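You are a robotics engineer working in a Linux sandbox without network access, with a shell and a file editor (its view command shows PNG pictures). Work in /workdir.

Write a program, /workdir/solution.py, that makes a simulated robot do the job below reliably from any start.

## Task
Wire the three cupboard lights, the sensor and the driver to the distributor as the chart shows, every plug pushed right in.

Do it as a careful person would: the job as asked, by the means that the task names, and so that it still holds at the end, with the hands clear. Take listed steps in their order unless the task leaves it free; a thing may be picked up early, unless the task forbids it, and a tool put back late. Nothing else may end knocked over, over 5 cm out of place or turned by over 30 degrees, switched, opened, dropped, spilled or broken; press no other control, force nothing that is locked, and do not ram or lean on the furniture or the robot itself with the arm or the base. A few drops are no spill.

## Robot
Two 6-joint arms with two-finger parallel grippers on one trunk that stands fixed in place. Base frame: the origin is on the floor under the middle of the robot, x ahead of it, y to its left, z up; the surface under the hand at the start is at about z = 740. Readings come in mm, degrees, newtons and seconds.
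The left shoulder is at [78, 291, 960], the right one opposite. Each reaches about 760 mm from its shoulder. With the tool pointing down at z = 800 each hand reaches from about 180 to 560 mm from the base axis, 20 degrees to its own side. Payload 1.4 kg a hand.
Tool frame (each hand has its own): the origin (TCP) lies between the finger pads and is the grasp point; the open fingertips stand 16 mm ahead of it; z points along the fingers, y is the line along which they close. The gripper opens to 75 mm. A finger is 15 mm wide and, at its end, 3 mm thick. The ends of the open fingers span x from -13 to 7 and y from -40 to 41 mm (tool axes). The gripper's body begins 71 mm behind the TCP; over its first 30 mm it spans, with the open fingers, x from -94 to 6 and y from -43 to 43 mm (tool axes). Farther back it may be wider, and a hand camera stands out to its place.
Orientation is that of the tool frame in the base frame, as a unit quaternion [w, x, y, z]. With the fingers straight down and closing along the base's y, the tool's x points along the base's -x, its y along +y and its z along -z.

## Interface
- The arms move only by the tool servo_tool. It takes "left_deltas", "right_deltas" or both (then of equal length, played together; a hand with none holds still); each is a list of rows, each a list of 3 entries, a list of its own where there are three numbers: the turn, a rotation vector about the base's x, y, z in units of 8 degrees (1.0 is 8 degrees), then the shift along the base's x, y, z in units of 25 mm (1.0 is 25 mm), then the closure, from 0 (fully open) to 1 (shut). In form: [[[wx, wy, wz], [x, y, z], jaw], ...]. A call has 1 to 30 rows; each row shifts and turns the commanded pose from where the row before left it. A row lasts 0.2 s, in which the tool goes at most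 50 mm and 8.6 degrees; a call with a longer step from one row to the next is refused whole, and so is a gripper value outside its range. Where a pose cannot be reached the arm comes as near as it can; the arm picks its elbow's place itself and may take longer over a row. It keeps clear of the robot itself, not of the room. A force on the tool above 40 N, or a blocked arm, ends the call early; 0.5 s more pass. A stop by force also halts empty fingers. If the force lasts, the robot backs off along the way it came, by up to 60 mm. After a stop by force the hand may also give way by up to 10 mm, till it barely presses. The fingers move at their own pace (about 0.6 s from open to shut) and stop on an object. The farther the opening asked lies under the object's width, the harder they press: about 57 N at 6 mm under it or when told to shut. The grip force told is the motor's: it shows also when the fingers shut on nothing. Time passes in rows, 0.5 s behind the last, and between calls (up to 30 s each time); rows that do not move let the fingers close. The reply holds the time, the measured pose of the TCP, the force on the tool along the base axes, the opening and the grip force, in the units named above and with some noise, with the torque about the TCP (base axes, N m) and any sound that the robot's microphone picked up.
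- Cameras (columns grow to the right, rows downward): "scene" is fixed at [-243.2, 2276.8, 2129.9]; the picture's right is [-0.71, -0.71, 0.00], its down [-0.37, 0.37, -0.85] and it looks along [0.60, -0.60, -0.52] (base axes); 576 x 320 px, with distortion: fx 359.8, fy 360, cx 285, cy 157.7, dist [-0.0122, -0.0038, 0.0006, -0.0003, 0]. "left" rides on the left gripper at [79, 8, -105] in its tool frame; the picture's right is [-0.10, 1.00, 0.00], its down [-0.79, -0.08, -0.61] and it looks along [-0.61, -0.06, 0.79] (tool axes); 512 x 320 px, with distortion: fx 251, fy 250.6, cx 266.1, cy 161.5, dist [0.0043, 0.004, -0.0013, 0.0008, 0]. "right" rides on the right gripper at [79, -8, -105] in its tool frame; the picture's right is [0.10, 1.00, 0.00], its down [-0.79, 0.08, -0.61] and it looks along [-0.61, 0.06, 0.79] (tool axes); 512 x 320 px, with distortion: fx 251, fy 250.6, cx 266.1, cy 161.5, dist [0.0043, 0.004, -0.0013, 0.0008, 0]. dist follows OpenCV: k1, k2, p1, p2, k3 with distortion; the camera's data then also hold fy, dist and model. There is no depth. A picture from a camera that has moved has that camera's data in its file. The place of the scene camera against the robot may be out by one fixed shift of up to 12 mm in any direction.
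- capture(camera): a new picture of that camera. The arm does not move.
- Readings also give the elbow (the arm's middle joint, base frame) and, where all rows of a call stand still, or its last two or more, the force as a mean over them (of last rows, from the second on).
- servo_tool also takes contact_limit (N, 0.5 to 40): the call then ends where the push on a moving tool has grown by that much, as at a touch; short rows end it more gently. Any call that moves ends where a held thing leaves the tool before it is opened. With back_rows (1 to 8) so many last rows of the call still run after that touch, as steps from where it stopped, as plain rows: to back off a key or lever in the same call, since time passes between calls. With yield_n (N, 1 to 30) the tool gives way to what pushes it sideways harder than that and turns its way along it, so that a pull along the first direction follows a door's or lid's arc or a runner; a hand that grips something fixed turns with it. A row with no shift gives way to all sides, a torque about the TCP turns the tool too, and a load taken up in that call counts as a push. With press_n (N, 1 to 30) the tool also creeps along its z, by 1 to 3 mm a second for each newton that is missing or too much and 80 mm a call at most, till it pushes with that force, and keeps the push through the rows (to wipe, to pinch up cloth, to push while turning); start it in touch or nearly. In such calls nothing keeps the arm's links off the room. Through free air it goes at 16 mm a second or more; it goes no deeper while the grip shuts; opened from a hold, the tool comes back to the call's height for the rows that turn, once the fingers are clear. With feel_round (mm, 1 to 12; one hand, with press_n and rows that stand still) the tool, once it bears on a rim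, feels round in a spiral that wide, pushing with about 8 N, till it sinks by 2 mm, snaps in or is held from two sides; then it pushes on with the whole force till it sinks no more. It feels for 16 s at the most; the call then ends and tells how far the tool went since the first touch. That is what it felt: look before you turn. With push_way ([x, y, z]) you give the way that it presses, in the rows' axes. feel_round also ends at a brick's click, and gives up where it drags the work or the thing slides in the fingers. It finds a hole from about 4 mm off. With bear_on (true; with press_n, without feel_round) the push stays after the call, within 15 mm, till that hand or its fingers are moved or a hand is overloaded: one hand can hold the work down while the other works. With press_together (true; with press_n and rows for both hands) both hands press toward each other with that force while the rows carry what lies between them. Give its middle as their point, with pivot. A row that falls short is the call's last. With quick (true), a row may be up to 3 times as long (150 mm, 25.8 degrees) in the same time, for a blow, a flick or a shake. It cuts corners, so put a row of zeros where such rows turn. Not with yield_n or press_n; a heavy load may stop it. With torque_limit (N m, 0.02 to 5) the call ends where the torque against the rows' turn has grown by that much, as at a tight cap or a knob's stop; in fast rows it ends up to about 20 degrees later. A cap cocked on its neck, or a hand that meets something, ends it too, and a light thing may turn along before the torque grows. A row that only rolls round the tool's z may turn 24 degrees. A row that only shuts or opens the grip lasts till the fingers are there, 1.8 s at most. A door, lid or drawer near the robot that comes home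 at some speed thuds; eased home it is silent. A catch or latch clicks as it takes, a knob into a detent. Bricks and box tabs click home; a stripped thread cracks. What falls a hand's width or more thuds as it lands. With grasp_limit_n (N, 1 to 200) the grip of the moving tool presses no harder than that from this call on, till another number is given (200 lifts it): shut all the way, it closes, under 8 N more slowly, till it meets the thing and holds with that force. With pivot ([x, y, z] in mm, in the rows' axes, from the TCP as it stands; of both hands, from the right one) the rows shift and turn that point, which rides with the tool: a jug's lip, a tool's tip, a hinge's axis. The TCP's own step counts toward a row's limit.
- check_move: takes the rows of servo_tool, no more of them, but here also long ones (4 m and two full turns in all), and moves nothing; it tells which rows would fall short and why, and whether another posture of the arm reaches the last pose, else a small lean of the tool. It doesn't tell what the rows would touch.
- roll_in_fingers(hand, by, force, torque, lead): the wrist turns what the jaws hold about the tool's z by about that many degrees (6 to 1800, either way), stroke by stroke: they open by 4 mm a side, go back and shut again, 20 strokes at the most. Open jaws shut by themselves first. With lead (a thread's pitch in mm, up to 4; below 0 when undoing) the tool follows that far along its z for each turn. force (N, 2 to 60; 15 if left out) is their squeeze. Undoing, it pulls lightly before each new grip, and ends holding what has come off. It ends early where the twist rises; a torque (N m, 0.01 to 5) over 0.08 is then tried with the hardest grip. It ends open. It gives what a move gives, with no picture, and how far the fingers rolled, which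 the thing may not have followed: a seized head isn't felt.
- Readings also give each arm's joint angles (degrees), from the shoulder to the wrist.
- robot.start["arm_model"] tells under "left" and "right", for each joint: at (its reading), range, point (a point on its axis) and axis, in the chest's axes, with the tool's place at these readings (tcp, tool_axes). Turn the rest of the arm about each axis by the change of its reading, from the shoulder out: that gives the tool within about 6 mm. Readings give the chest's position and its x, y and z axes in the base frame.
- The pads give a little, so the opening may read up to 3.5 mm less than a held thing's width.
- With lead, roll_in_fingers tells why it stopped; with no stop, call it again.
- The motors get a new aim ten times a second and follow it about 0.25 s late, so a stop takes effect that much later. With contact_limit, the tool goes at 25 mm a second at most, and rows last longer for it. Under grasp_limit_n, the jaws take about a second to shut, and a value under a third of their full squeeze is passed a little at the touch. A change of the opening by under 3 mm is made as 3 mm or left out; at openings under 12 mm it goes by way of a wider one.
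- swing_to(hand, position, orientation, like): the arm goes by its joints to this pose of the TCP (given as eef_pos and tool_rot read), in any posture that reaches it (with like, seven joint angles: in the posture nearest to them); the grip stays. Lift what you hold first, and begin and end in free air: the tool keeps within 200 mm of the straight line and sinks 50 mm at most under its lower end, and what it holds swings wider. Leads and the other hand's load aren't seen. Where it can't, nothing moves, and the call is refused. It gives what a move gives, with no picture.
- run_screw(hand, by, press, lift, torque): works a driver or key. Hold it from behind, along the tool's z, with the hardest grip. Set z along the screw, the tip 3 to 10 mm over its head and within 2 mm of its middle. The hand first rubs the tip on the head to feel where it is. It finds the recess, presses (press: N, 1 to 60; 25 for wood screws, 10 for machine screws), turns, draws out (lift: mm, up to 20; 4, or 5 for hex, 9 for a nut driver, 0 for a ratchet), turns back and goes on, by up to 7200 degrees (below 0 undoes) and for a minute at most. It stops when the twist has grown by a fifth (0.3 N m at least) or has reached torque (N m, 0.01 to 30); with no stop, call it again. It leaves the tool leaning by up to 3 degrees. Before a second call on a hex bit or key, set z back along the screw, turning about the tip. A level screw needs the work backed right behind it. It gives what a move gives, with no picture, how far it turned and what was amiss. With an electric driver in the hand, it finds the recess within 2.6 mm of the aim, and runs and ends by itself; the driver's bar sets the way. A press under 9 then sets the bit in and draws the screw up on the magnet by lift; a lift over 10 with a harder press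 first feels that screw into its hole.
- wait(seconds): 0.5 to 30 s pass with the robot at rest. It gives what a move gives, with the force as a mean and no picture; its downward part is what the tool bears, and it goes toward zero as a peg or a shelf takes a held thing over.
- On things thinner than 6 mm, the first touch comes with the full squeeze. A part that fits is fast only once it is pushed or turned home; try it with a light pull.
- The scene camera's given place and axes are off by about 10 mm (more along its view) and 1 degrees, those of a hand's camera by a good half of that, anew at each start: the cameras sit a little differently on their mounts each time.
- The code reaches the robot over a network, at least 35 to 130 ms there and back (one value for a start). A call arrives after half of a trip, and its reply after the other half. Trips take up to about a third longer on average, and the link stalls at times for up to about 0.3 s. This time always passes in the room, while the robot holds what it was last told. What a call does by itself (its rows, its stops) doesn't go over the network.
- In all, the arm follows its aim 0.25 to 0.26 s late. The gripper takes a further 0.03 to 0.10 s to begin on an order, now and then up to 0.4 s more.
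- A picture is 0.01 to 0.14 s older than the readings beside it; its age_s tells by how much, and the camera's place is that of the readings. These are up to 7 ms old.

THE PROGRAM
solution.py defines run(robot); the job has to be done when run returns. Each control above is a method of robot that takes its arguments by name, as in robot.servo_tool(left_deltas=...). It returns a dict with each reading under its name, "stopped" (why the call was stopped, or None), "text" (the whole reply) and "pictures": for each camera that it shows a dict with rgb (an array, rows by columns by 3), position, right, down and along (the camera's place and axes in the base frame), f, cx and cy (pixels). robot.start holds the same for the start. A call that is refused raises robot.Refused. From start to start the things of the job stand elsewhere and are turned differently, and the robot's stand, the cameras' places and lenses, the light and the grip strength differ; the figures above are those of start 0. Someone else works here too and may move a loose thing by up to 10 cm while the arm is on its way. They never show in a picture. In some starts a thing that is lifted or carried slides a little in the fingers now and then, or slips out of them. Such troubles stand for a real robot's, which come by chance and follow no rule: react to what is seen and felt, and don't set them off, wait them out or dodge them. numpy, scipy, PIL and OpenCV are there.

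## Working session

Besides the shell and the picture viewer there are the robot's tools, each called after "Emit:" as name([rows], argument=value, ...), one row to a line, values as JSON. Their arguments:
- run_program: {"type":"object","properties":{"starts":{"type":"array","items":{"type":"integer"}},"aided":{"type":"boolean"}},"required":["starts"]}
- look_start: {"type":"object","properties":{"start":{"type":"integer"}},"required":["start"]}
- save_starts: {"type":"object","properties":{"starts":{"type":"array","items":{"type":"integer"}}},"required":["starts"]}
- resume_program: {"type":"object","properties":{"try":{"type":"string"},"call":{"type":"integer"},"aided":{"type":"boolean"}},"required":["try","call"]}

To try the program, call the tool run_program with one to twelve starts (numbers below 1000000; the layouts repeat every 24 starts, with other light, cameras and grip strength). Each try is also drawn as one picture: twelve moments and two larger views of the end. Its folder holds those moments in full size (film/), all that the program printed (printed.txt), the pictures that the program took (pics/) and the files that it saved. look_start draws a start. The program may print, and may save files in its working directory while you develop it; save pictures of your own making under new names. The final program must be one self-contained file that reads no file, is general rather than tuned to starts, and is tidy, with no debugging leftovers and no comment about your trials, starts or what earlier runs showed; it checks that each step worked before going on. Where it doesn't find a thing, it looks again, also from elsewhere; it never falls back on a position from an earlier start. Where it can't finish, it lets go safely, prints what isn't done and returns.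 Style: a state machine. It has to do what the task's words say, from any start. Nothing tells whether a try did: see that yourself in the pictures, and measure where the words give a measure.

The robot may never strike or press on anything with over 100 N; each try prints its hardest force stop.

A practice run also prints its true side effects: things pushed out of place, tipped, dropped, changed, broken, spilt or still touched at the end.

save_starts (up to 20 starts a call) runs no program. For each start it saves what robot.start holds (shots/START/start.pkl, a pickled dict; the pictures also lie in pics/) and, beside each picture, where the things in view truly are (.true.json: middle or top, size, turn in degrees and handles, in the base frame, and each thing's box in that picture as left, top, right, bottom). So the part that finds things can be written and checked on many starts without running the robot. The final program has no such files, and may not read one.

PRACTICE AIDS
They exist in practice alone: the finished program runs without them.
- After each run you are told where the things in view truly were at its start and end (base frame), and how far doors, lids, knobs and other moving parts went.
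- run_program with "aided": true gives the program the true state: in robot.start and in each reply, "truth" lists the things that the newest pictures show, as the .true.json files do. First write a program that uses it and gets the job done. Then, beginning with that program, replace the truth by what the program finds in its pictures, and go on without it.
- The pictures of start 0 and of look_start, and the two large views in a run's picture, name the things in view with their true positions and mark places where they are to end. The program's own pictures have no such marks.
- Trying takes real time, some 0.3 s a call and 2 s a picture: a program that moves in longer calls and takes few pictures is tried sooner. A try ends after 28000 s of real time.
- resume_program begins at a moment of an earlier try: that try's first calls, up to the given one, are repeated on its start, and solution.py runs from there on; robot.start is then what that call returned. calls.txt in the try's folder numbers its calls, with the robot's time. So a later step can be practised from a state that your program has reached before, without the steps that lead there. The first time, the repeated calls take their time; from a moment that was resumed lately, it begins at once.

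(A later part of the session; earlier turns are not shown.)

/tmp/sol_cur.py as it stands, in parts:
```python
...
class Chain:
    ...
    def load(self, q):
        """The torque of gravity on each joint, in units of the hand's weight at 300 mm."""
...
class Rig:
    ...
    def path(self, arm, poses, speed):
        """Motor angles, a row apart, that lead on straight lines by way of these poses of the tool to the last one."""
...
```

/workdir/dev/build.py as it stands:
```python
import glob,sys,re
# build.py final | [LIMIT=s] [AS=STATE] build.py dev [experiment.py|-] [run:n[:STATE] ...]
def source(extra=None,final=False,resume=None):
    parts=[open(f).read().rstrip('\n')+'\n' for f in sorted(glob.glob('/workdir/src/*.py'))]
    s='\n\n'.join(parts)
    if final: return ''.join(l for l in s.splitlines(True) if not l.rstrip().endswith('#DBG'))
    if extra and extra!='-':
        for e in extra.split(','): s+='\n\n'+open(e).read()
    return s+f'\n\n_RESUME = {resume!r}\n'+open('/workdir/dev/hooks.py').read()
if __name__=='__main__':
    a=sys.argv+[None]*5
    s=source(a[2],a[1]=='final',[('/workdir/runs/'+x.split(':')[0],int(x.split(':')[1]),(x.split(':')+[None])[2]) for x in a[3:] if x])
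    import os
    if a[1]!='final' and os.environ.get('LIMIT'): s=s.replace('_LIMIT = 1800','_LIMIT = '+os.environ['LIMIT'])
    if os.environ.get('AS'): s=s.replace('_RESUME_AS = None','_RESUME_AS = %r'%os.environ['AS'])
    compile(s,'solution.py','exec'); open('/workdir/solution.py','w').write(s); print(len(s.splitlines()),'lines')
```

View /workdir/view/a.png

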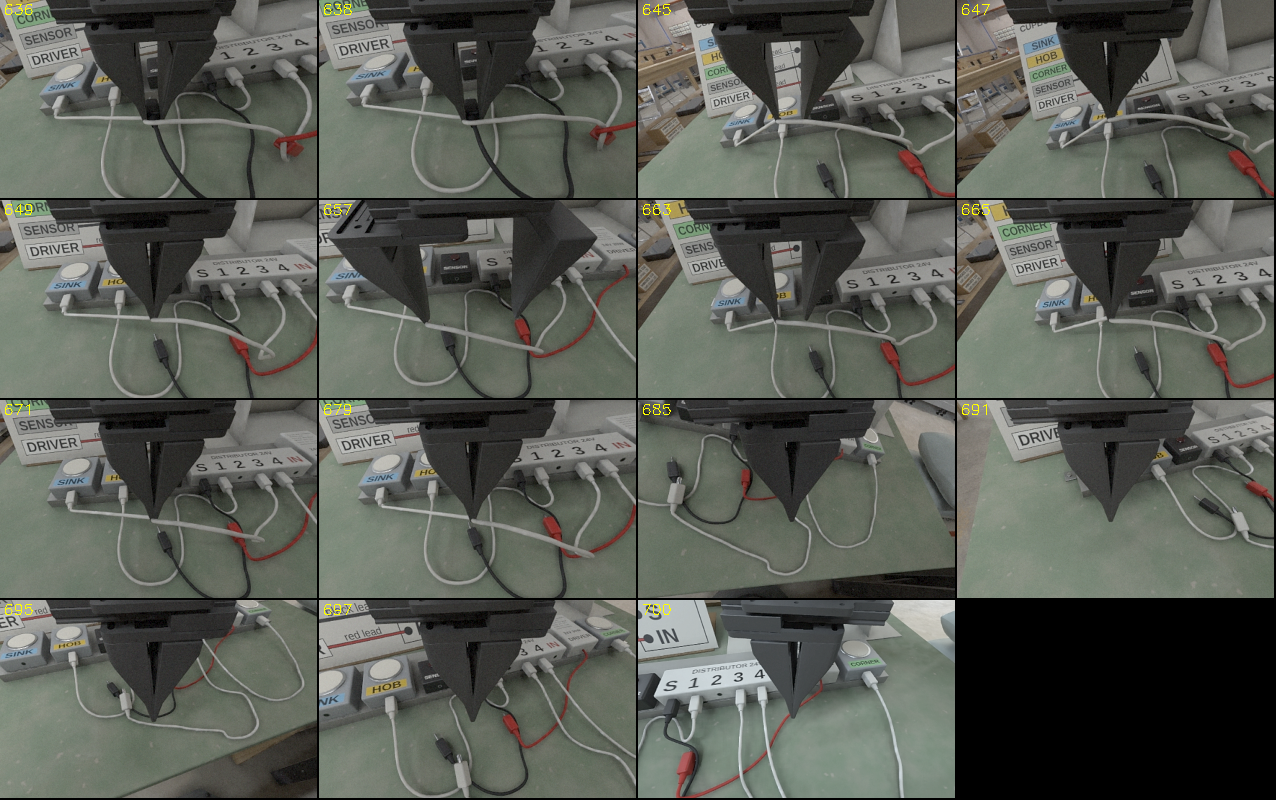

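```bash
cd /workdir; python3 dev/build.py final; cmp solution.py old/final058.py && echo same
```

```text
2391 lines
same
```

Emit:
run_program(starts=[290,291,292,293,294,295,296,297,298,300,302,303])

```text
start 290: the program ran to its end; ended at 1266 s after 754 calls; force stops 0; side effects: none; picture: runs/059_start290/film.png
truly, at the start (base frame, mm): white lead middle [349.0, 94.0, 742.0]; white plug middle [393.0, 324.0, 746.0], turned -95.0 degrees; white plug middle [307.0, -138.0, 746.0], turned 74.0 degrees; white lead middle [364.0, 30.0, 743.0]; white plug middle [342.0, 264.0, 746.0], turned -79.0 degrees; white plug middle [360.0, -204.0, 746.0], turned 56.0 degrees; white lead middle [416.0, 101.0, 742.0]; white plug middle [458.0, 333.0, 746.0], turned -138.0 degrees; white plug middle [373.0, -132.0, 746.0], turned 86.0 degrees; black lead middle [441.0, 27.0, 744.0]; black plug middle [390.0, 170.0, 747.0], turned -65.0 degrees; black plug middle [471.0, -124.0, 746.0], turned -180.0 degrees; red lead middle [434.0, -286.0, 747.0]; red plug middle [350.0, -299.0, 746.0], turned 65.0 degrees; manifold leaflet middle [709.0, -260.0, 873.0], turned 90.0 degrees
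truly, at the end (base frame, mm): white lead middle [373.0, 66.0, 754.0]; white plug middle [468.0, -88.0, 771.0], turned 19.0 degrees; white lead middle [418.0, -150.0, 753.0]; white plug middle [467.0, -120.0, 772.0], turned -152.0 degrees; white plug middle [468.0, -295.0, 771.0], turned 90.0 degrees; white lead middle [353.0, 79.0, 751.0]; white plug middle [468.0, 141.0, 771.0], turned 59.0 degrees; white plug middle [468.0, -24.0, 771.0], turned 50.0 degrees; black lead middle [434.0, 9.0, 760.0]; black plug middle [470.0, 66.0, 771.0], turned -100.0 degrees; black plug middle [470.0, 8.0, 771.0], turned -95.0 degrees; red lead middle [405.0, -181.0, 762.0]; red plug middle [468.0, -152.0, 772.0], turned -167.0 degrees; blue rag middle [38.0, -729.0, 843.0], its own corners [[142.0, -609.0, 843.0], [-75.0, -623.0, 844.0], [-63.0, -842.0, 843.0], [155.0, -829.0, 844.0]], 100% lying open
Done: all nine plugs are in.

start 291: the program ran to its end; ended at 1199 s after 749 calls; force stops 0; side effects: none; picture: runs/059_start291/film.png
truly, at the start (base frame, mm): white lead middle [288.0, 134.0, 742.0]; white plug middle [303.0, 369.0, 746.0], turned -87.0 degrees; white plug middle [275.0, -102.0, 746.0], turned 76.0 degrees; white lead middle [331.0, 143.0, 742.0]; white plug middle [340.0, 379.0, 746.0], turned -101.0 degrees; white plug middle [323.0, -93.0, 746.0], turned 68.0 degrees; white lead middle [372.0, 145.0, 742.0]; white plug middle [371.0, 381.0, 746.0], turned -111.0 degrees; white plug middle [373.0, -92.0, 746.0], turned 73.0 degrees; black lead middle [466.0, 146.0, 743.0]; black plug middle [457.0, 299.0, 746.0], turned -109.0 degrees; black plug middle [472.0, -8.0, 746.0], turned 104.0 degrees; red lead middle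 [413.0, -193.0, 747.0]; red plug middle [312.0, -223.0, 746.0], turned 51.0 degrees
truly, at the end (base frame, mm): white lead middle [348.0, -104.0, 754.0]; white plug middle [468.0, -20.0, 771.0], turned 75.0 degrees; white plug middle [468.0, -195.0, 772.0], turned -174.0 degrees; white lead middle [372.0, 170.0, 754.0]; white plug middle [468.0, 325.0, 772.0], turned -167.0 degrees; white plug middle [468.0, 12.0, 771.0], turned 64.0 degrees; white lead middle [376.0, 180.0, 753.0]; white plug middle [468.0, 241.0, 771.0], turned 40.0 degrees; white plug middle [468.0, 75.0, 771.0], turned 106.0 degrees; black lead middle [388.0, 145.0, 759.0]; black plug middle [470.0, 167.0, 771.0], turned 173.0 degrees; black plug middle [470.0, 108.0, 771.0], turned 73.0 degrees; red lead middle [405.0, -89.0, 758.0]; red plug middle [468.0, -52.0, 771.0], turned -147.0 degrees; blue rag middle [38.0, -629.0, 843.0], its own corners [[142.0, -509.0, 843.0], [-75.0, -523.0, 844.0], [-63.0, -742.0, 843.0], [155.0, -729.0, 844.0]], 100% lying open
Done: all nine plugs are in.

start 292: the program ran to its end; ended at 1320 s after 795 calls; force stops 0; side effects: none; picture: runs/059_start292/film.png
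truly, at the start (base frame, mm): white lead middle [325.0, 50.0, 742.0]; white plug middle [318.0, 287.0, 746.0], turned -82.0 degrees; white plug middle [333.0, -186.0, 746.0], turned 81.0 degrees; white lead middle [455.0, 22.0, 742.0]; white plug middle [399.0, 251.0, 746.0], turned -91.0 degrees; white plug middle [507.0, -207.0, 746.0], turned 92.0 degrees; white lead middle [488.0, -18.0, 743.0]; white plug middle [511.0, 217.0, 746.0], turned -141.0 degrees; white plug middle [446.0, -249.0, 746.0], turned 157.0 degrees; black lead middle [484.0, -7.0, 744.0]; black plug middle [460.0, 141.0, 746.0], turned 20.0 degrees; black plug middle [453.0, -154.0, 746.0], turned 56.0 degrees; red lead middle [465.0, -236.0, 747.0]; red plug middle [367.0, -247.0, 746.0], turned 75.0 degrees
truly, at the end (base frame, mm): white lead middle [398.0, -159.0, 754.0]; white plug middle [518.0, -70.0, 771.0], turned 8.0 degrees; white plug middle [518.0, -245.0, 772.0], turned 170.0 degrees; white lead middle [424.0, 116.0, 753.0]; white plug middle [518.0, -39.0, 770.0], turned 32.0 degrees; white lead middle [482.0, 66.0, 750.0]; white plug middle [518.0, 191.0, 771.0], turned 166.0 degrees; white plug middle [518.0, 26.0, 771.0], turned 13.0 degrees; black lead middle [436.0, 93.0, 759.0]; black plug middle [520.0, 117.0, 771.0], turned -90.0 degrees; black plug middle [520.0, 58.0, 771.0], turned 90.0 degrees; red lead middle [455.0, -133.0, 755.0]; red plug middle [518.0, -102.0, 771.0], turned 169.0 degrees; blue rag middle [88.0, -679.0, 843.0], its own corners [[192.0, -559.0, 843.0], [-25.0, -573.0, 844.0], [-13.0, -792.0, 843.0], [205.0, -779.0, 844.0]], 100% lying open
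Could not pick up the plug: the fingers did not close on the plug alone.
Done: all nine plugs are in.

start 293: the program ran to its end; ended at 1234 s after 755 calls; force stops 0; side effects: none; picture: runs/059_start293/film.png
truly, at the start (base frame, mm): white lead middle [291.0, 101.0, 742.0]; white plug middle [311.0, 336.0, 746.0], turned -89.0 degrees; white plug middle [273.0, -135.0, 746.0], turned 75.0 degrees; white lead middle [394.0, 172.0, 742.0]; white plug middle [449.0, 402.0, 746.0], turned -106.0 degrees; white plug middle [338.0, -58.0, 746.0], turned 60.0 degrees; white lead middle [401.0, 44.0, 743.0]; white plug middle [391.0, 279.0, 746.0], turned -111.0 degrees; white plug middle [398.0, -192.0, 746.0], turned 66.0 degrees; black lead middle [445.0, 135.0, 743.0]; black plug middle [442.0, 288.0, 746.0], turned -111.0 degrees; black plug middle [446.0, -19.0, 746.0], turned 100.0 degrees; red lead middle [422.0, -201.0, 747.0]; red plug middle [330.0, -245.0, 746.0], turned 33.0 degrees
truly, at the end (base frame, mm): white lead middle [349.0, -110.0, 753.0]; white plug middle [468.0, -20.0, 771.0], turned 176.0 degrees; white plug middle [468.0, -195.0, 771.0], turned 176.0 degrees; white lead middle [373.0, 172.0, 752.0]; white plug middle [468.0, 12.0, 771.0], turned 88.0 degrees; white lead middle [415.0, 134.0, 750.0]; white plug middle [468.0, 76.0, 771.0], turned 157.0 degrees; black lead middle [388.0, 143.0, 757.0]; black plug middle [470.0, 167.0, 771.0], turned -161.0 degrees; black plug middle [470.0, 108.0, 771.0], turned 23.0 degrees; red lead middle [406.0, -89.0, 760.0]; red plug middle [468.0, -52.0, 772.0], turned 170.0 degrees; blue rag middle [38.0, -629.0, 843.0], its own corners [[143.0, -509.0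, 843.0], [-75.0, -523.0, 844.0], [-62.0, -742.0, 843.0], [155.0, -729.0, 844.0]], 100% lying open
Done: all nine plugs are in.

start 294: the program ran to its end; ended at 1269 s after 767 calls; force stops 0; side effects: none; picture: runs/059_start294/film.png
truly, at the start (base frame, mm): white lead middle [373.0, 156.0, 743.0]; white plug middle [444.0, 378.0, 746.0], turned -77.0 degrees; white plug middle [307.0, -69.0, 747.0], turned 81.0 degrees; white lead middle [312.0, 76.0, 742.0]; white plug middle [354.0, -155.0, 746.0], turned 77.0 degrees; white lead middle [370.0, 151.0, 743.0]; white plug middle [366.0, 386.0, 746.0], turned -83.0 degrees; white plug middle [366.0, -84.0, 746.0], turned 77.0 degrees; black lead middle [440.0, 36.0, 743.0]; black plug middle [471.0, 186.0, 746.0], turned -124.0 degrees; black plug middle [407.0, -114.0, 746.0], turned 89.0 degrees; red lead middle [434.0, -203.0, 747.0]; red plug middle [351.0, -254.0, 746.0], turned 44.0 degrees; wiring chart middle [737.0, 283.0, 872.0], turned -95.0 degrees
truly, at the end (base frame, mm): white lead middle [421.0, 136.0, 772.0]; white plug middle [468.0, 76.0, 771.0], turned 161.0 degrees; white lead middle [350.0, -97.0, 754.0]; white plug middle [468.0, -20.0, 771.0], turned 143.0 degrees; white plug middle [468.0, -195.0, 772.0], turned -158.0 degrees; white lead middle [378.0, 179.0, 753.0]; white plug middle [468.0, 12.0, 771.0], turned 87.0 degrees; black lead middle [388.0, 145.0, 758.0]; black plug middle [470.0, 167.0, 771.0], turned 117.0 degrees; black plug middle [470.0, 108.0, 771.0], turned 78.0 degrees; red lead middle [405.0, -85.0, 756.0]; red plug middle [468.0, -52.0, 771.0], turned -55.0 degrees; blue rag middle [38.0, -629.0, 843.0], its own corners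 [[142.0, -509.0, 843.0], [-75.0, -523.0, 844.0], [-63.0, -742.0, 843.0], [155.0, -729.0, 844.0]], 100% lying open
Done: all nine plugs are in.

start 295: the program ran to its end; ended at 1356 s after 824 calls; force stops 0; side effects: none; picture: runs/059_start295/film.png
truly, at the start (base frame, mm): white lead middle [261.0, 41.0, 742.0]; white plug middle [261.0, 277.0, 746.0], turned -84.0 degrees; white plug middle [263.0, -196.0, 746.0], turned 80.0 degrees; white lead middle [302.0, 104.0, 742.0]; white plug middle [323.0, 340.0, 746.0], turned -104.0 degrees; white plug middle [283.0, -131.0, 746.0], turned 66.0 degrees; white lead middle [431.0, 89.0, 742.0]; white plug middle [468.0, 322.0, 746.0], turned -138.0 degrees; white plug middle [393.0, -144.0, 746.0], turned 53.0 degrees; black lead middle [470.0, 94.0, 743.0]; black plug middle [469.0, 247.0, 746.0], turned -179.0 degrees; black plug middle [473.0, -60.0, 746.0], turned 159.0 degrees; red lead middle [420.0, -190.0, 747.0]; red plug middle [330.0, -206.0, 746.0], turned 47.0 degrees
truly, at the end (base frame, mm): white lead middle [348.0, -104.0, 753.0]; white plug middle [468.0, -20.0, 771.0], turned 75.0 degrees; white plug middle [468.0, -195.0, 772.0], turned -179.0 degrees; white lead middle [372.0, 170.0, 752.0]; white plug middle [468.0, 12.0, 771.0], turned 20.0 degrees; white lead middle [440.0, 141.0, 765.0]; white plug middle [468.0, 76.0, 771.0], turned -100.0 degrees; black lead middle [389.0, 142.0, 757.0]; black plug middle [471.0, 167.0, 771.0], turned 105.0 degrees; black plug middle [470.0, 108.0, 771.0], turned -62.0 degrees; red lead middle [405.0, -83.0, 757.0]; red plug middle [468.0, -52.0, 771.0], turned 81.0 degrees; blue rag middle [38.0, -629.0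, 843.0], its own corners [[142.0, -509.0, 843.0], [-75.0, -523.0, 844.0], [-63.0, -742.0, 843.0], [155.0, -729.0, 844.0]], 100% lying open
Done: all nine plugs are in.

start 296: the program ran to its end; ended at 1209 s after 725 calls; force stops 0; side effects: none; picture: runs/059_start296/film.png
truly, at the start (base frame, mm): white lead middle [289.0, 161.0, 742.0]; white plug middle [315.0, -74.0, 746.0], turned 86.0 degrees; white lead middle [424.0, 43.0, 742.0]; white plug middle [472.0, 272.0, 746.0], turned -86.0 degrees; white plug middle [383.0, -189.0, 746.0], turned 61.0 degrees; white lead middle [350.0, 140.0, 742.0]; white plug middle [311.0, 373.0, 746.0], turned -102.0 degrees; white plug middle [389.0, -93.0, 746.0], turned 81.0 degrees; black lead middle [441.0, 185.0, 744.0]; black plug middle [418.0, 336.0, 746.0], turned -7.0 degrees; black plug middle [465.0, 33.0, 746.0], turned 45.0 degrees; red lead middle [412.0, -188.0, 747.0]; red plug middle [315.0, -198.0, 746.0], turned 51.0 degrees; manifold leaflet middle [709.0, -160.0, 873.0], turned 90.0 degrees
truly, at the end (base frame, mm): white lead middle [348.0, -104.0, 753.0]; white plug middle [468.0, -20.0, 771.0], turned 168.0 degrees; white plug middle [468.0, -195.0, 771.0], turned 109.0 degrees; white lead middle [418.0, 142.0, 755.0]; white plug middle [468.0, 76.0, 771.0], turned 43.0 degrees; white lead middle [374.0, 174.0, 752.0]; white plug middle [468.0, 12.0, 771.0], turned 111.0 degrees; black lead middle [386.0, 142.0, 757.0]; black plug middle [470.0, 167.0, 771.0], turned 154.0 degrees; black plug middle [470.0, 108.0, 771.0], turned 70.0 degrees; red lead middle [404.0, -85.0, 759.0]; red plug middle [468.0, -52.0, 772.0], turned -163.0 degrees; blue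 rag middle [38.0, -629.0, 843.0], its own corners [[143.0, -509.0, 843.0], [-75.0, -523.0, 844.0], [-62.0, -742.0, 843.0], [155.0, -729.0, 844.0]], 100% lying open
Done: all nine plugs are in.

start 297: the program ran to its end; ended at 1110 s after 683 calls; force stops 0; side effects: none; picture: runs/059_start297/film.png
truly, at the start (base frame, mm): white lead middle [303.0, 129.0, 743.0]; white plug middle [294.0, 365.0, 746.0], turned -39.0 degrees; white plug middle [335.0, -104.0, 747.0], turned 103.0 degrees; white lead middle [413.0, 152.0, 742.0]; white plug middle [470.0, 381.0, 746.0], turned -117.0 degrees; white plug middle [358.0, -77.0, 746.0], turned 53.0 degrees; white lead middle [322.0, -29.0, 742.0]; white plug middle [372.0, 202.0, 746.0], turned 166.0 degrees; white plug middle [272.0, -260.0, 746.0], turned -126.0 degrees; black lead middle [451.0, 92.0, 743.0]; black plug middle [448.0, 246.0, 746.0], turned -126.0 degrees; black plug middle [454.0, -62.0, 746.0], turned 104.0 degrees; red lead middle [421.0, -237.0, 747.0]; red plug middle [333.0, -242.0, 746.0], turned 52.0 degrees; wiring chart middle [711.0, 233.0, 872.0], turned -89.0 degrees
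truly, at the end (base frame, mm): white lead middle [373.0, 112.0, 753.0]; white plug middle [468.0, 275.0, 771.0], turned -124.0 degrees; white plug middle [468.0, -38.0, 771.0], turned -2.0 degrees; white lead middle [387.0, 152.0, 751.0]; white plug middle [468.0, 191.0, 771.0], turned 39.0 degrees; white plug middle [468.0, 26.0, 771.0], turned 67.0 degrees; white lead middle [369.0, -119.0, 753.0]; white plug middle [468.0, -70.0, 771.0], turned 122.0 degrees; white plug middle [468.0, -245.0, 772.0], turned 175.0 degrees; black lead middle [389.0, 93.0, 757.0]; black plug middle [470.0, 117.0, 771.0], turned 158.0 degrees; black plug middle [470.0, 58.0, 771.0], turned 67.0 degrees; red lead middle [405.0, -132.0, 755.0]; red plug middle [468.0, -102.0, 772.0], turned 170.0 degrees; blue rag middle [38.0, -679.0, 843.0], its own corners [[142.0, -559.0, 843.0], [-75.0, -573.0, 844.0], [-63.0, -792.0, 843.0], [155.0, -779.0, 844.0]], 100% lying open
Done: all nine plugs are in.

start 298: the program ran to its end; ended at 1264 s after 754 calls; force stops 0; side effects: none; picture: runs/059_start298/film.png
truly, at the start (base frame, mm): white lead middle [291.0, 89.0, 742.0]; white plug middle [302.0, 325.0, 746.0], turned -86.0 degrees; white plug middle [282.0, -147.0, 746.0], turned 77.0 degrees; white lead middle [337.0, 51.0, 742.0]; white plug middle [351.0, 287.0, 746.0], turned -102.0 degrees; white plug middle [325.0, -185.0, 746.0], turned 67.0 degrees; white lead middle [460.0, 168.0, 742.0]; white plug middle [446.0, 403.0, 746.0], turned -109.0 degrees; white plug middle [473.0, -68.0, 746.0], turned 77.0 degrees; black lead middle [457.0, 40.0, 744.0]; black plug middle [471.0, 193.0, 747.0], turned -93.0 degrees; black plug middle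 [438.0, -113.0, 746.0], turned 173.0 degrees; red lead middle [425.0, -253.0, 747.0]; red plug middle [338.0, -296.0, 746.0], turned 16.0 degrees
truly, at the end (base frame, mm): white lead middle [349.0, -161.0, 753.0]; white plug middle [468.0, -70.0, 771.0], turned 124.0 degrees; white plug middle [468.0, -245.0, 771.0], turned -163.0 degrees; white lead middle [369.0, 116.0, 756.0]; white plug middle [468.0, -38.0, 771.0], turned -120.0 degrees; white lead middle [357.0, 141.0, 751.0]; white plug middle [468.0, 191.0, 771.0], turned -19.0 degrees; white plug middle [468.0, 26.0, 771.0], turned 75.0 degrees; black lead middle [388.0, 94.0, 759.0]; black plug middle [470.0, 117.0, 771.0], turned -82.0 degrees; black plug middle [470.0, 58.0, 771.0], turned -83.0 degrees; red lead middle [405.0, -141.0, 758.0]; red plug middle [468.0, -102.0, 772.0], turned 180.0 degrees; blue rag middle [38.0, -679.0, 843.0], its own corners [[142.0, -559.0, 843.0], [-75.0, -573.0, 844.0], [-63.0, -792.0, 843.0], [155.0, -779.0, 844.0]], 100% lying open
Done: all nine plugs are in.

start 300: the program ran to its end; ended at 1207 s after 717 calls; force stops 0; side effects: none; picture: runs/059_start300/film.png
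truly, at the start (base frame, mm): white lead middle [311.0, 198.0, 742.0]; white plug middle [311.0, 434.0, 746.0], turned -89.0 degrees; white plug middle [315.0, -37.0, 746.0], turned 80.0 degrees; white lead middle [301.0, 101.0, 743.0]; white plug middle [334.0, 333.0, 746.0], turned 167.0 degrees; white plug middle [274.0, -133.0, 746.0], turned 73.0 degrees; white lead middle [401.0, 166.0, 742.0]; white plug middle [404.0, 402.0, 746.0], turned -112.0 degrees; white plug middle [398.0, -70.0, 746.0], turned 72.0 degrees; black lead middle [456.0, 103.0, 743.0]; black plug middle [442.0, 256.0, 746.0], turned -107.0 degrees; black plug middle [468.0, -50.0, 746.0], turned 106.0 degrees; red lead middle [436.0, -198.0, 747.0]; red plug middle [359.0, -231.0, 746.0], turned 40.0 degrees
truly, at the end (base frame, mm): white lead middle [372.0, 173.0, 754.0]; white plug middle [468.0, 325.0, 771.0], turned 3.0 degrees; white plug middle [468.0, 12.0, 771.0], turned 51.0 degrees; white lead middle [349.0, -100.0, 754.0]; white plug middle [468.0, -20.0, 771.0], turned 110.0 degrees; white plug middle [468.0, -195.0, 772.0], turned -172.0 degrees; white lead middle [404.0, 175.0, 754.0]; white plug middle [468.0, 241.0, 772.0], turned 175.0 degrees; white plug middle [468.0, 76.0, 771.0], turned -166.0 degrees; black lead middle [390.0, 135.0, 756.0]; black plug middle [470.0, 167.0, 771.0], turned 135.0 degrees; black plug middle [470.0, 108.0, 771.0], turned 102.0 degrees; red lead middle [405.0, -89.0, 759.0]; red plug middle [468.0, -52.0, 771.0], turned 174.0 degrees; blue rag middle [38.0, -629.0, 843.0], its own corners [[142.0, -509.0, 843.0], [-75.0, -523.0, 844.0], [-63.0, -742.0, 843.0], [155.0, -729.0, 844.0]], 100% lying open
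Done: all nine plugs are in.

start 302: the program ran to its end; ended at 1162 s after 699 calls; force stops 0; side effects: none; picture: runs/059_start302/film.png
truly, at the start (base frame, mm): white lead middle [353.0, 39.0, 742.0]; white plug middle [306.0, 270.0, 746.0], turned -69.0 degrees; white plug middle [401.0, -193.0, 746.0], turned 89.0 degrees; white lead middle [417.0, 160.0, 743.0]; white plug middle [469.0, 390.0, 746.0], turned -93.0 degrees; white plug middle [350.0, -65.0, 747.0], turned 69.0 degrees; white lead middle [371.0, 128.0, 742.0]; white plug middle [339.0, 361.0, 746.0], turned -107.0 degrees; white plug middle [406.0, -105.0, 746.0], turned 88.0 degrees; black lead middle [440.0, 82.0, 744.0]; black plug middle [391.0, 227.0, 747.0], turned -69.0 degrees; black plug middle [470.0, -68.0, 746.0], turned -158.0 degrees; red lead middle [418.0, -189.0, 747.0]; red plug middle [321.0, -207.0, 746.0], turned 75.0 degrees; wiring chart middle [730.0, 303.0, 872.0], turned -87.0 degrees
truly, at the end (base frame, mm): white lead middle [348.0, -103.0, 754.0]; white plug middle [468.0, -20.0, 771.0], turned 66.0 degrees; white plug middle [468.0, -195.0, 772.0], turned -173.0 degrees; white lead middle [413.0, 165.0, 753.0]; white plug middle [468.0, 241.0, 771.0], turned -120.0 degrees; white plug middle [468.0, 76.0, 771.0], turned -175.0 degrees; white lead middle [398.0, 173.0, 751.0]; white plug middle [468.0, 325.0, 771.0], turned -99.0 degrees; white plug middle [467.0, 12.0, 771.0], turned -15.0 degrees; black lead middle [387.0, 145.0, 759.0]; black plug middle [470.0, 167.0, 771.0], turned 174.0 degrees; black plug middle [470.0, 108.0, 771.0], turned -31.0 degrees; red lead middle [404.0, -83.0, 756.0]; red plug middle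 [468.0, -52.0, 771.0], turned -153.0 degrees; blue rag middle [38.0, -629.0, 843.0], its own corners [[142.0, -509.0, 843.0], [-75.0, -523.0, 844.0], [-63.0, -742.0, 843.0], [155.0, -729.0, 844.0]], 100% lying open
Done: all nine plugs are in.

start 303: the program ran to its end; ended at 1433 s after 834 calls; force stops 0; side effects: none; picture: runs/059_start303/film.png
truly, at the start (base frame, mm): white lead middle [321.0, 155.0, 742.0]; white plug middle [328.0, 391.0, 746.0], turned -78.0 degrees; white plug middle [310.0, -81.0, 746.0], turned 75.0 degrees; white lead middle [303.0, 65.0, 743.0]; white plug middle [326.0, 299.0, 750.0], turned 4.0 degrees; white plug middle [281.0, -171.0, 746.0], turned 20.0 degrees; white lead middle [376.0, 69.0, 742.0]; white plug middle [366.0, 305.0, 746.0], turned -109.0 degrees; white plug middle [385.0, -168.0, 746.0], turned 75.0 degrees; black lead middle [437.0, 57.0, 743.0]; black plug middle [446.0, 210.0, 746.0], turned -115.0 degrees; black plug middle [426.0, -96.0, 746.0], turned 97.0 degrees; red lead middle [426.0, -235.0, 747.0]; red plug middle [341.0, -237.0, 746.0], turned 55.0 degrees; manifold leaflet middle [709.0, -210.0, 873.0], turned 90.0 degrees
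truly, at the end (base frame, mm): white lead middle [372.0, 121.0, 752.0]; white plug middle [468.0, -38.0, 771.0], turned 94.0 degrees; white lead middle [348.0, -159.0, 753.0]; white plug middle [468.0, -70.0, 771.0], turned 139.0 degrees; white plug middle [468.0, -245.0, 771.0], turned 175.0 degrees; white lead middle [412.0, 100.0, 753.0]; white plug middle [468.0, 191.0, 771.0], turned -86.0 degrees; white plug middle [468.0, 26.0, 772.0], turned 178.0 degrees; black lead middle [387.0, 92.0, 758.0]; black plug middle [470.0, 117.0, 771.0], turned -154.0 degrees; black plug middle [470.0, 58.0, 771.0], turned 46.0 degrees; red lead middle [406.0, -129.0, 755.0]; red plug middle [468.0, -102.0, 771.0], turned -169.0 degrees; blue rag middle [38.0, -679.0, 843.0], its own corners [[142.0, -559.0, 843.0], [-75.0, -573.0, 844.0], [-63.0, -792.0, 843.0], [155.0, -779.0, 844.0]], 100% lying open
Could not pick up the plug: something lies under the fingers.
Could not pick up the plug: something lies under the fingers.
Could not pick up the plug: something lies under the fingers.
Could not draw the plug away from the board: the fingers did not keep it.
Done: all nine plugs are in.
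```

```bash
cd /workdir; cat dev/fpic.py; ls runs/059_start293; ls runs/059_start293/pics | tail -12; ls runs/059_start293/film
```

```text
"""fpic.py run x y [first last scale cols most]: the pictures of a try that show the table point (x, y), near ones only"""
import sys,glob,json,cv2,numpy as np,os
run,x,y=sys.argv[1],float(sys.argv[2]),float(sys.argv[3]); a=sys.argv[4:]+[None]*5
first,last,scale,cols,most=int(a[0] or 0),int(a[1] or 9999),float(a[2] or 1),int(a[3] or 3),int(a[4] or 12)
caps=[l.split() for l in open(f'/workdir/runs/{run}/calls.txt') if 'capture' in l]
files=sorted([f for f in glob.glob(f'/workdir/runs/{run}/pics/*.png') if not os.path.basename(f).startswith('000_')],key=lambda f:int(os.path.basename(f).split('_')[0]))
out=[]
for c,f in zip(caps,files):
    if not first<=int(c[0])<=last: continue
    j=json.load(open(f[:-4]+'.json')); d=np.array([x,y,746])-j['position']; z=d@j['along']
    u,v=j['f']*(d@j['right'])/z+j['cx'],j['f']*(d@j['down'])/z+j['cy']
    if z>0 and 40<u<470 and 30<v<300 and np.linalg.norm(d)<400: out.append((c,f,(int(u),int(v))))
print(len(out),[c[0] for c,_,_ in out])
out=[out[k] for k in sorted(set(np.linspace(0,len(out)-1,most).round().astype(int)))]
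ims=[]
for c,f,uv in out:
    im=cv2.imread(f); im=np.uint8(255*(im/255.)**0.7); im=cv2.resize(im,None,fx=scale,fy=scale,interpolation=cv2.INTER_CUBIC)
    cv2.putText(im,f"{c[0]} {c[1]}s {os.path.basename(f)[-9:-4]}",(2,14),0,0.5,(0,255,255),1); ims.append(im)
while len(ims)%cols: ims.append(0*ims[0])
cv2.imwrite('/workdir/view/a.png',np.vstack([np.hstack(ims[k:k+cols]) for k in range(0,len(ims),cols)]))
calls.txt
film
film.png
pics
printed.txt
solution.py
802_left.json
802_left.png
804_left.json
804_left.png
806_left.json
806_left.png
809_right.json
809_right.png
811_right.json
811_right.png
813_right.json
813_right.png
00_0s.png
01_38s.png
02_88s.png
03_133s.png
04_195s.png
05_309s.png
06_427s.png
07_652s.png
08_764s.png
09_898s.png
10_1111s.png
11_1234s.png
```

```bash
cd /workdir; cat > dev/lamps.py <<'EOF'
"""lamps.py RUN:dx:dy ...: the last near views of the SINK and HOB plugs (stand shifted by dx, dy)"""
import sys,glob,json,cv2,numpy as np,os
rows=[]
for a in sys.argv[1:]:
    run,dx,dy=(a.split(':')+['0','0'])[:3]
    files=sorted([f for f in glob.glob(f'/workdir/runs/{run}/pics/*.png') if 'scene' not in f],key=lambda f:int(os.path.basename(f).split('_')[0]))[-14:]
    ims=[]
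    for y in (325,241):
        best=None
        for f in files:
            j=json.load(open(f[:-4]+'.json')); d=np.array([468+float(dx),y+float(dy),771])-j['position']; z=d@j['along']
            u,v=j['f']*(d@j['right'])/z+j['cx'],j['f']*(d@j['down'])/z+j['cy']
            c=abs(u-266)+0.3*abs(v-220)
            if z>0 and (best is None or c<best[0]): best=(c,f,int(u),int(v))
        im=cv2.imread(best[1]); im=np.uint8(255*(im/255.)**0.75)
        im=cv2.copyMakeBorder(im,200,200,200,200,0); u,v=best[2]+200,best[3]+200
        im=cv2.resize(im[v-55:v+55,u-55:u+55],None,fx=2,fy=2,interpolation=cv2.INTER_CUBIC)
        cv2.putText(im,run[-3:],(2,14),0,0.5,(0,255,255),1); ims.append(im)
    rows.append(np.hstack(ims))
while len(rows)%3: rows.append(0*rows[0])
cv2.imwrite('/workdir/view/a.png',np.vstack([np.hstack(rows[k:k+3]) for k in range(0,len(rows),3)]))
EOF
python3 dev/lamps.py 059_start290:0:-100 059_start292:50:-50 059_start293 059_start294 059_start295 059_start296 059_start298:0:-50 059_start303:0:-50 059_start291
```

```text
(no output)
```

View /workdir/view/a.png

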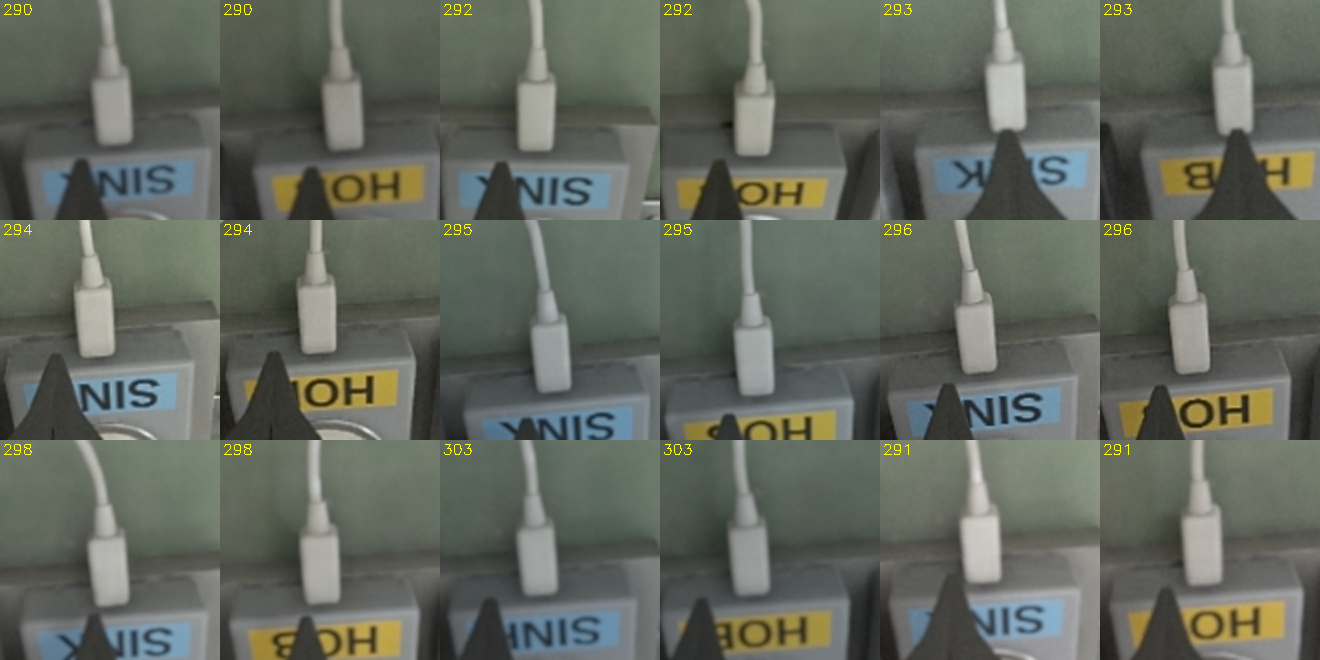

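```bash
cd /workdir; cat src/d_motion.py; grep -n "def stirred" -A22 src/i_outlines.py
```

```text
# ----------------------------------------------------------------------------------------------------------------
# Motion: straight paths, and the joints' friction taken out by feed-forward and by closing the loop
# ----------------------------------------------------------------------------------------------------------------

FRICTION = vec(0.22, 0.65, 0.52, 0.45, 0.36, 0.33)
STICKINESS = vec(0.12, 0.17, 0.28, 0.22, 0.13, 0.15)
STIFFNESS = vec(80.0, 80.0, 80.0, 10.0, 10.0, 10.0)  # N m per radian
MOST_LAG = np.degrees(1.0 / STIFFNESS) + FRICTION  # a nudge leans on what it may touch with 1 N m at the most
MOST_ROWS, ROW_TURN, ELBOW_TURN = 30, 7.0, 3.0
CRUISE = TABLE + 90.0
SNAG = 14.0  # N
GAZE = vec(-0.39, 0.0, 0.92)  # in the tool frame: where the camera sees past the fingers


class Trouble(Exception):
    """A step did not work out."""


class Rig:
    """Moves the arms and takes their pictures."""

    def __init__(self, robot):
        self.robot = robot
        self.arms = [Arm(robot.start, hand) for hand in HANDS]
        self.parked, self.heard = set(), ""

    @staticmethod
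    def rows_between(arm, start, end, shift, angle):
        """How many rows of so long a shift or so wide an angle lead from one posture to another."""
        (a, a_tool), (b, b_tool) = arm.chain.forward(start)[:2], arm.chain.forward(end)[:2]
        return max(norm(b - a) / shift, math.degrees(norm(rotvec_of(b_tool @ a_tool.T))) / angle, 1e-6)

    def play(self, arm, aims, **limits):
        """Commands these motor angles, one to a row. Returns why the rows ended early, if they did."""
        steps = zip(np.vstack([arm.aim, aims]), aims)
        aims = [q for a, b in steps for q in np.linspace(a, b, 2 + int(self.rows_between(arm, a, b, 46.0, 8.2)))[1:]]
        for first in range(0, len(aims), MOST_ROWS):
            part = np.vstack([arm.aim, aims[first:first + MOST_ROWS]])
            poses = [arm.chain.forward(q)[:2] for q in part]
            rows = [[(np.degrees(rotvec_of(tool @ rot.T)) / 8.0).tolist(), ((tcp - at) / 25.0).tolist(), arm.jaw]
                    for (at, rot), (tcp, tool) in zip(poses, poses[1:])]
            try:
                reply = self.robot.servo_tool(**{arm.hand + "_deltas": rows}, **limits)
            except self.robot.Refused as refusal:
                raise Trouble(f"a move was refused: {refusal}") from refusal
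            arm.aim = part[-1]
            for each in self.arms:
                each.read(reply)
            self.heard += str(reply.get("heard") or "")
            stopped = reply["stopped"] or ("out of reach" if "out of reach" in reply["text"] else None)
            if stopped and "the measured one" in stopped:
                arm.aim = arm.q.copy()
            elif stopped:
                line = np.vstack([np.linspace(a, b, 20) for a, b in zip(part, part[1:])])
                arm.aim = line[norm(line - arm.q, 1).argmin()]
            if stopped:
                return stopped
        return None

    def path(self, arm, poses, speed):
        """Motor angles, a row apart, that lead on straight lines by way of these poses of the tool to the last one."""
        knots, rows = [arm.q], [0.0]
        for number, (tcp, tool) in enumerate(poses, 1):
            start, (goal, miss) = knots[-1], arm.solve(tcp, tool)
            if miss > (3.0 if number == len(poses) else 30.0):
                raise Trouble(f"the {arm.hand} hand cannot reach {np.round(tcp).tolist()}")
            origin = arm.true_pose(start)[0]
            for part in np.linspace(0, 1, 2 + int(norm(tcp - origin) / 25 + np.abs(goal - start).max() / 12))[1:]:
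                q = start + part * (goal - start)
                at, rot = origin + part * (tcp - origin), arm.true_pose(q)[1]
                straight, miss = arm.solve(at, rot, q)
                if arm.evasion(straight).any():
                    straight, miss = arm.solve(at + arm.evasion(straight), rot, q)
                knots.append(straight if miss < 1.0 else q)
                stretch = abs(min(knots[-1][2], SLOW_ELBOW) - min(knots[-2][2], SLOW_ELBOW))
                rows.append(rows[-1] + max(self.rows_between(arm, *knots[-2:], speed, ROW_TURN), stretch / ELBOW_TURN))
        pace = np.cumsum([0.5] + [1.0] * math.ceil(rows[-1] - 1.3) + [0.55, 0.25])
        return np.transpose([np.interp(pace / pace[-1] * rows[-1], rows, joint) for joint in np.transpose(knots)])

    def follow(self, arm, path, **limits):
        """Plays a path with each joint's aim ahead of it by that joint's friction."""
        way, aims = np.clip((arm.aim - arm.q) / FRICTION, -1, 1), []
        for before, q in zip(np.vstack([arm.q, path]), path):
            way = np.clip(way + (q - before) / 0.06, -1, 1)
            aims.append(q + FRICTION * way)
        stopped = self.play(arm, aims, **limits)
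        if not stopped:
            drift = arm.aim - arm.q - FRICTION * way
            arm.aim = arm.aim - drift * (0.2 if np.abs(drift).max() < 1.2 else 1.0)
        return stopped

    def move(self, arm, *poses, speed=38.0):
        """Goes through these poses of the tool, in free air."""
        stopped = self.follow(arm, self.path(arm, poses, speed))
        if stopped:
            raise Trouble(f"the {arm.hand} arm was stopped: {stopped}")

    def tow(self, arm, *poses, speed):
        """Goes through these poses among the leads, and back the way it came if one of them holds the hand."""
        path, done, halts = self.path(arm, poses, speed), 0, 0
        places = np.array([arm.true_pose(q)[0] for q in path])
        while self.follow(arm, path[done:], contact_limit=SNAG):
            reached = (norm(places - arm.true_pose()[0], 1) + 0.3 * norm(path - arm.q, 1)).argmin()
            done, halts = reached, halts + 1 if reached <= done + 1 else 1
            note("   halt", done, len(path), arm.force)  #DBG
            if halts > 1:
                self.follow(arm, path[done::-1], contact_limit=SNAG)
                raise Trouble(f"a lead holds the {arm.hand} hand back")

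    def settle(self, arm, tcp, tool, tolerance, axes, tip=FINGERTIP, nudges=10):
        """Nudges the joints that promise most until a point of the tool is in place, along the given axes."""
        scale = np.diag(1.0 / vec(tolerance)) @ axes.T
        for attempt in range(nudges + 1):
            at, rot = arm.true_pose()
            points, joints = arm.chain.forward(arm.q)[2:]
            error = vec(scale @ (tcp + tool @ tip - at - rot @ tip), np.degrees(rotvec_of(tool @ rot.T)) / 2.5)
            note("   settle", attempt, error.round(1))  #DBG
            if norm(error) < 1.0 + 0.06 * attempt or attempt == nudges:
                return norm(error) < 2.0
            effect = np.vstack([scale @ np.radians(np.cross(joints, at + rot @ tip - points)).T, joints.T / 2.5])
            plans = []
            for used in itertools.product((0.0, 1.0), repeat=6):
                part = effect * used
                step = np.linalg.solve(part.T @ part + 0.05 * np.eye(6), part.T @ error)
                plans.append((3.0 * norm(error - part @ step) ** 2 + norm(part * STICKINESS) ** 2, step))
            step = min(plans[1:], key=lambda plan: plan[0])[1]
            way, lag = np.sign(step) * (np.abs(step) > 0.01), arm.aim - arm.q
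            lag = np.where(way, way * np.maximum(0.8 * FRICTION, way * lag), np.clip(lag, -FRICTION / 2, FRICTION / 2))
            aim = arm.q + step + np.clip(lag, -MOST_LAG, MOST_LAG)
            if self.play(arm, np.linspace(arm.aim, aim, 3 + int(np.abs(step).max()))[1:]):
                return False

    def loaded(self, arm, tool, tip, force):
        """The motor angles that hold a point of the tool where it is, in these axes and against this force."""
        at, rot = arm.true_pose()
        q = arm.solve(at + (rot - tool) @ tip, tool, arm.q)[0]
        at, rot, points, axes = arm.chain.forward(q)
        return q + np.degrees(np.cross(axes, (at + rot @ tip - points) / 1000.0) @ force / STIFFNESS)

    def ramp(self, arm, *aims, pace=2.5):
        """Leads the motors' aims evenly through these angles, by so many degrees a row at the most."""
        rows = [arm.aim]
        for aim in aims:
            rows += list(np.linspace(rows[-1], aim, 2 + int(np.abs(aim - rows[-1]).max() / pace))[1:])
        return self.play(arm, rows[1:])

    def grip(self, arm, gap):
        """Opens or shuts the fingers where they are."""
        arm.set_gap(gap)
        self.play(arm, [arm.aim] * 3)

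    def squeeze(self, arm, force):
        self.play(arm, [arm.aim] * 2, grasp_limit_n=force)

    def travel(self, arm, tcp, tool):
        """Goes to a pose by way of the cruising height."""
        at, rot = arm.true_pose()
        over = vec(tcp[:2], max(tcp[2], CRUISE))
        way = [(vec(at[:2], CRUISE), rot)] if at[2] < CRUISE - 10.0 else []
        self.parked.discard(arm)
        self.move(arm, *way, (over, tool))
        if tcp[2] < CRUISE:
            self.move(arm, (tcp, tool), speed=20.0)

    def park(self, arm):
        if arm not in self.parked:
            self.travel(arm, vec(230.0, 430.0 * arm.side, 1000.0), tool_axes(30.0 * arm.side))
            self.parked.add(arm)

    def reach(self, arm, tcp, tool):
        """Goes to a pose after the other arm has made room."""
        self.park(self.arms[1 - self.arms.index(arm)])
        self.travel(arm, tcp, tool)

    def look(self, arm):
        picture = self.robot.capture(camera=arm.hand)["pictures"][arm.hand]
        arm.read_picture(picture)
        return View(picture, arm)

    def behold(self, arms, point, heading, tilt, distance):
        """A view of a point from as near to this direction as one of the arms gets, or None."""
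        options = []
        for swing, lean, (rank, arm) in itertools.product((0, -20, 20, -45, 45), (0, 12, -10, 25, 40), enumerate(arms)):
            tool = tool_axes(heading + swing, tilt + lean)
            tcp = point - tool @ (arm.eye + distance * GAZE)
            options.append((math.hypot(swing, lean) / 20.0 + 0.4 * rank, arm, tcp, tool))
        best, least = None, math.inf
        for cost, arm, tcp, tool in sorted(options, key=lambda option: option[0]):
            if cost < least and tcp[2] > BOX_TOP + 25.0:
                cost += max(arm.strain(tcp, tool) - 1.0, 0.0)
                best, least = ((arm, tcp, tool), cost) if cost < least else (best, least)
        if best:
            self.reach(*best)
        return best and self.look(best[0])
66:def stirred(before, after):
67-    """How many pixels beyond the fingertips differ between two views from the same pose."""
68-    one, other = blur(before.log, 1.2), blur(after.log, 1.2)
69-    (u, v), (rows, columns) = after.project(after.tcp + after.tool @ FINGERTIP), np.indices(one.shape[:2])
70-    near = (np.hypot(columns - u, rows - v) < 110.0) & (rows < v - 8.0) & shrink(before.open_mask(), 4)
71-    other += np.median((one - other)[near], 0)
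72-    apart = np.maximum(one - cv2.dilate(other, disc(2)), cv2.erode(other, disc(2)) - one)
73-    return np.sum(apart.max(2)[near] > 0.16)
```

```bash
cd /workdir; for r in runs/058_start*; do echo -n "${r: -3}: "; grep stirred $r/log.txt | awk '$4>=150 || last>=150 {printf "%s=%s ", substr($1,2), $4} {last=$4}'; echo; done; python3 - <<'EOF'
import subprocess,cv2,numpy as np,os
ims=[]
for run,c in (('274',204),('278',558),('279',136),('279',204),('282',269),('286',310)):
    subprocess.run(f'G=0.7 python3 dev/pic.py 058_start{run} 0.62 2 {c-2} {c}',shell=True,capture_output=True)
    ims.append(cv2.imread('view/a.png'))
cv2.imwrite('view/a.png',np.vstack([np.hstack(ims[k:k+2]) for k in (0,2,4)]))
EOF
```

```text
274: 204=1905 210=0 
276: 
278: 558=1277 564=1 
279: 136=1952 142=244 148=234 154=0 204=2645 210=0 652=500 658=0 
280: 447=228 453=0 
281: 347=243 354=460 361=118 714=301 720=0 
282: 160=244 166=3 269=2932 275=0 494=766 500=0 599=1403 605=1074 611=0 
283: 279=1949 285=1136 291=0 647=3584 653=7502 659=7687 665=2448 671=6800 677=7129 683=5697 689=0 
285: 302=452 308=0 
286: 108=542 114=0 310=2330 316=0 433=279 439=0 
288: 105=303 111=0 295=1166 301=0 
289: 147=165 153=0 260=1830 266=0 748=245 754=0 
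```

View /workdir/view/a.png

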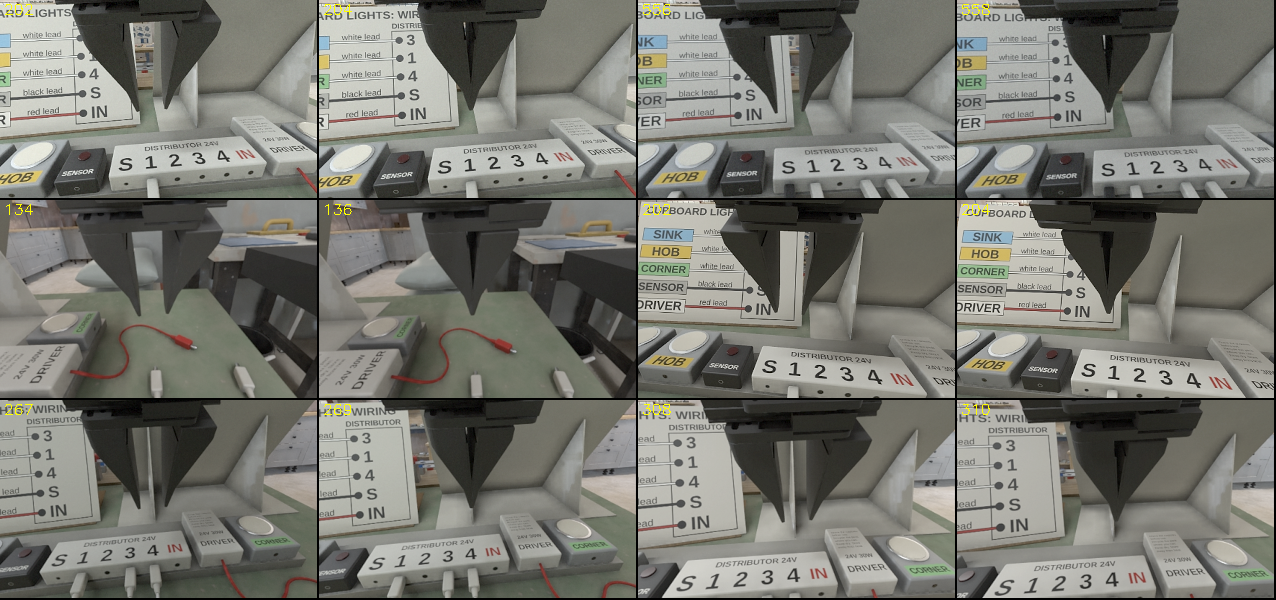

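```bash
cd /workdir; cmp solution.py old/final058.py && echo same; python3 dev/unused.py; grep -n -i "DBG\|note(\|open(\|pickle\|truth\|\.save\|imwrite\|trial\|start [0-9]\|run [0-9]\|layout\|TODO" solution.py | head; sed -n 1,40p solution.py
```

```text
same
never read: ['PICK', '_', '__bool__', '__init__', 'choose', 'draw', 'finish', 'gauge', 'insert', 'inspect', 'lay', 'pick', 'recover', 'reseat', 'tug', 'verify']
undefined: ['refusal', 'trouble']
long: []
"""Wires three cupboard lights, a sensor and a driver to a distributor, as the chart behind them shows."""

import collections
import enum
import functools
import itertools
import math

import cv2
import numpy as np
from scipy import ndimage, optimize, sparse
from scipy.sparse import csgraph
from scipy.spatial.distance import cdist

# ----------------------------------------------------------------------------------------------------------------
# Geometry and pictures (mm; angles in degrees unless they are rotation vectors)
# ----------------------------------------------------------------------------------------------------------------

TABLE = 740.0
UP = np.array([0.0, 0.0, 1.0])
HANDS = ("left", "right")


def vec(*parts):
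    return np.hstack(parts).astype(float)


def norm(v, axis=None):
    return np.linalg.norm(v, axis=axis)


def wrap(angle):
    return (angle + 180.0) % 360.0 - 180.0


def heading_of(v):
    return math.degrees(math.atan2(v[1], v[0]))


def level(heading):
```

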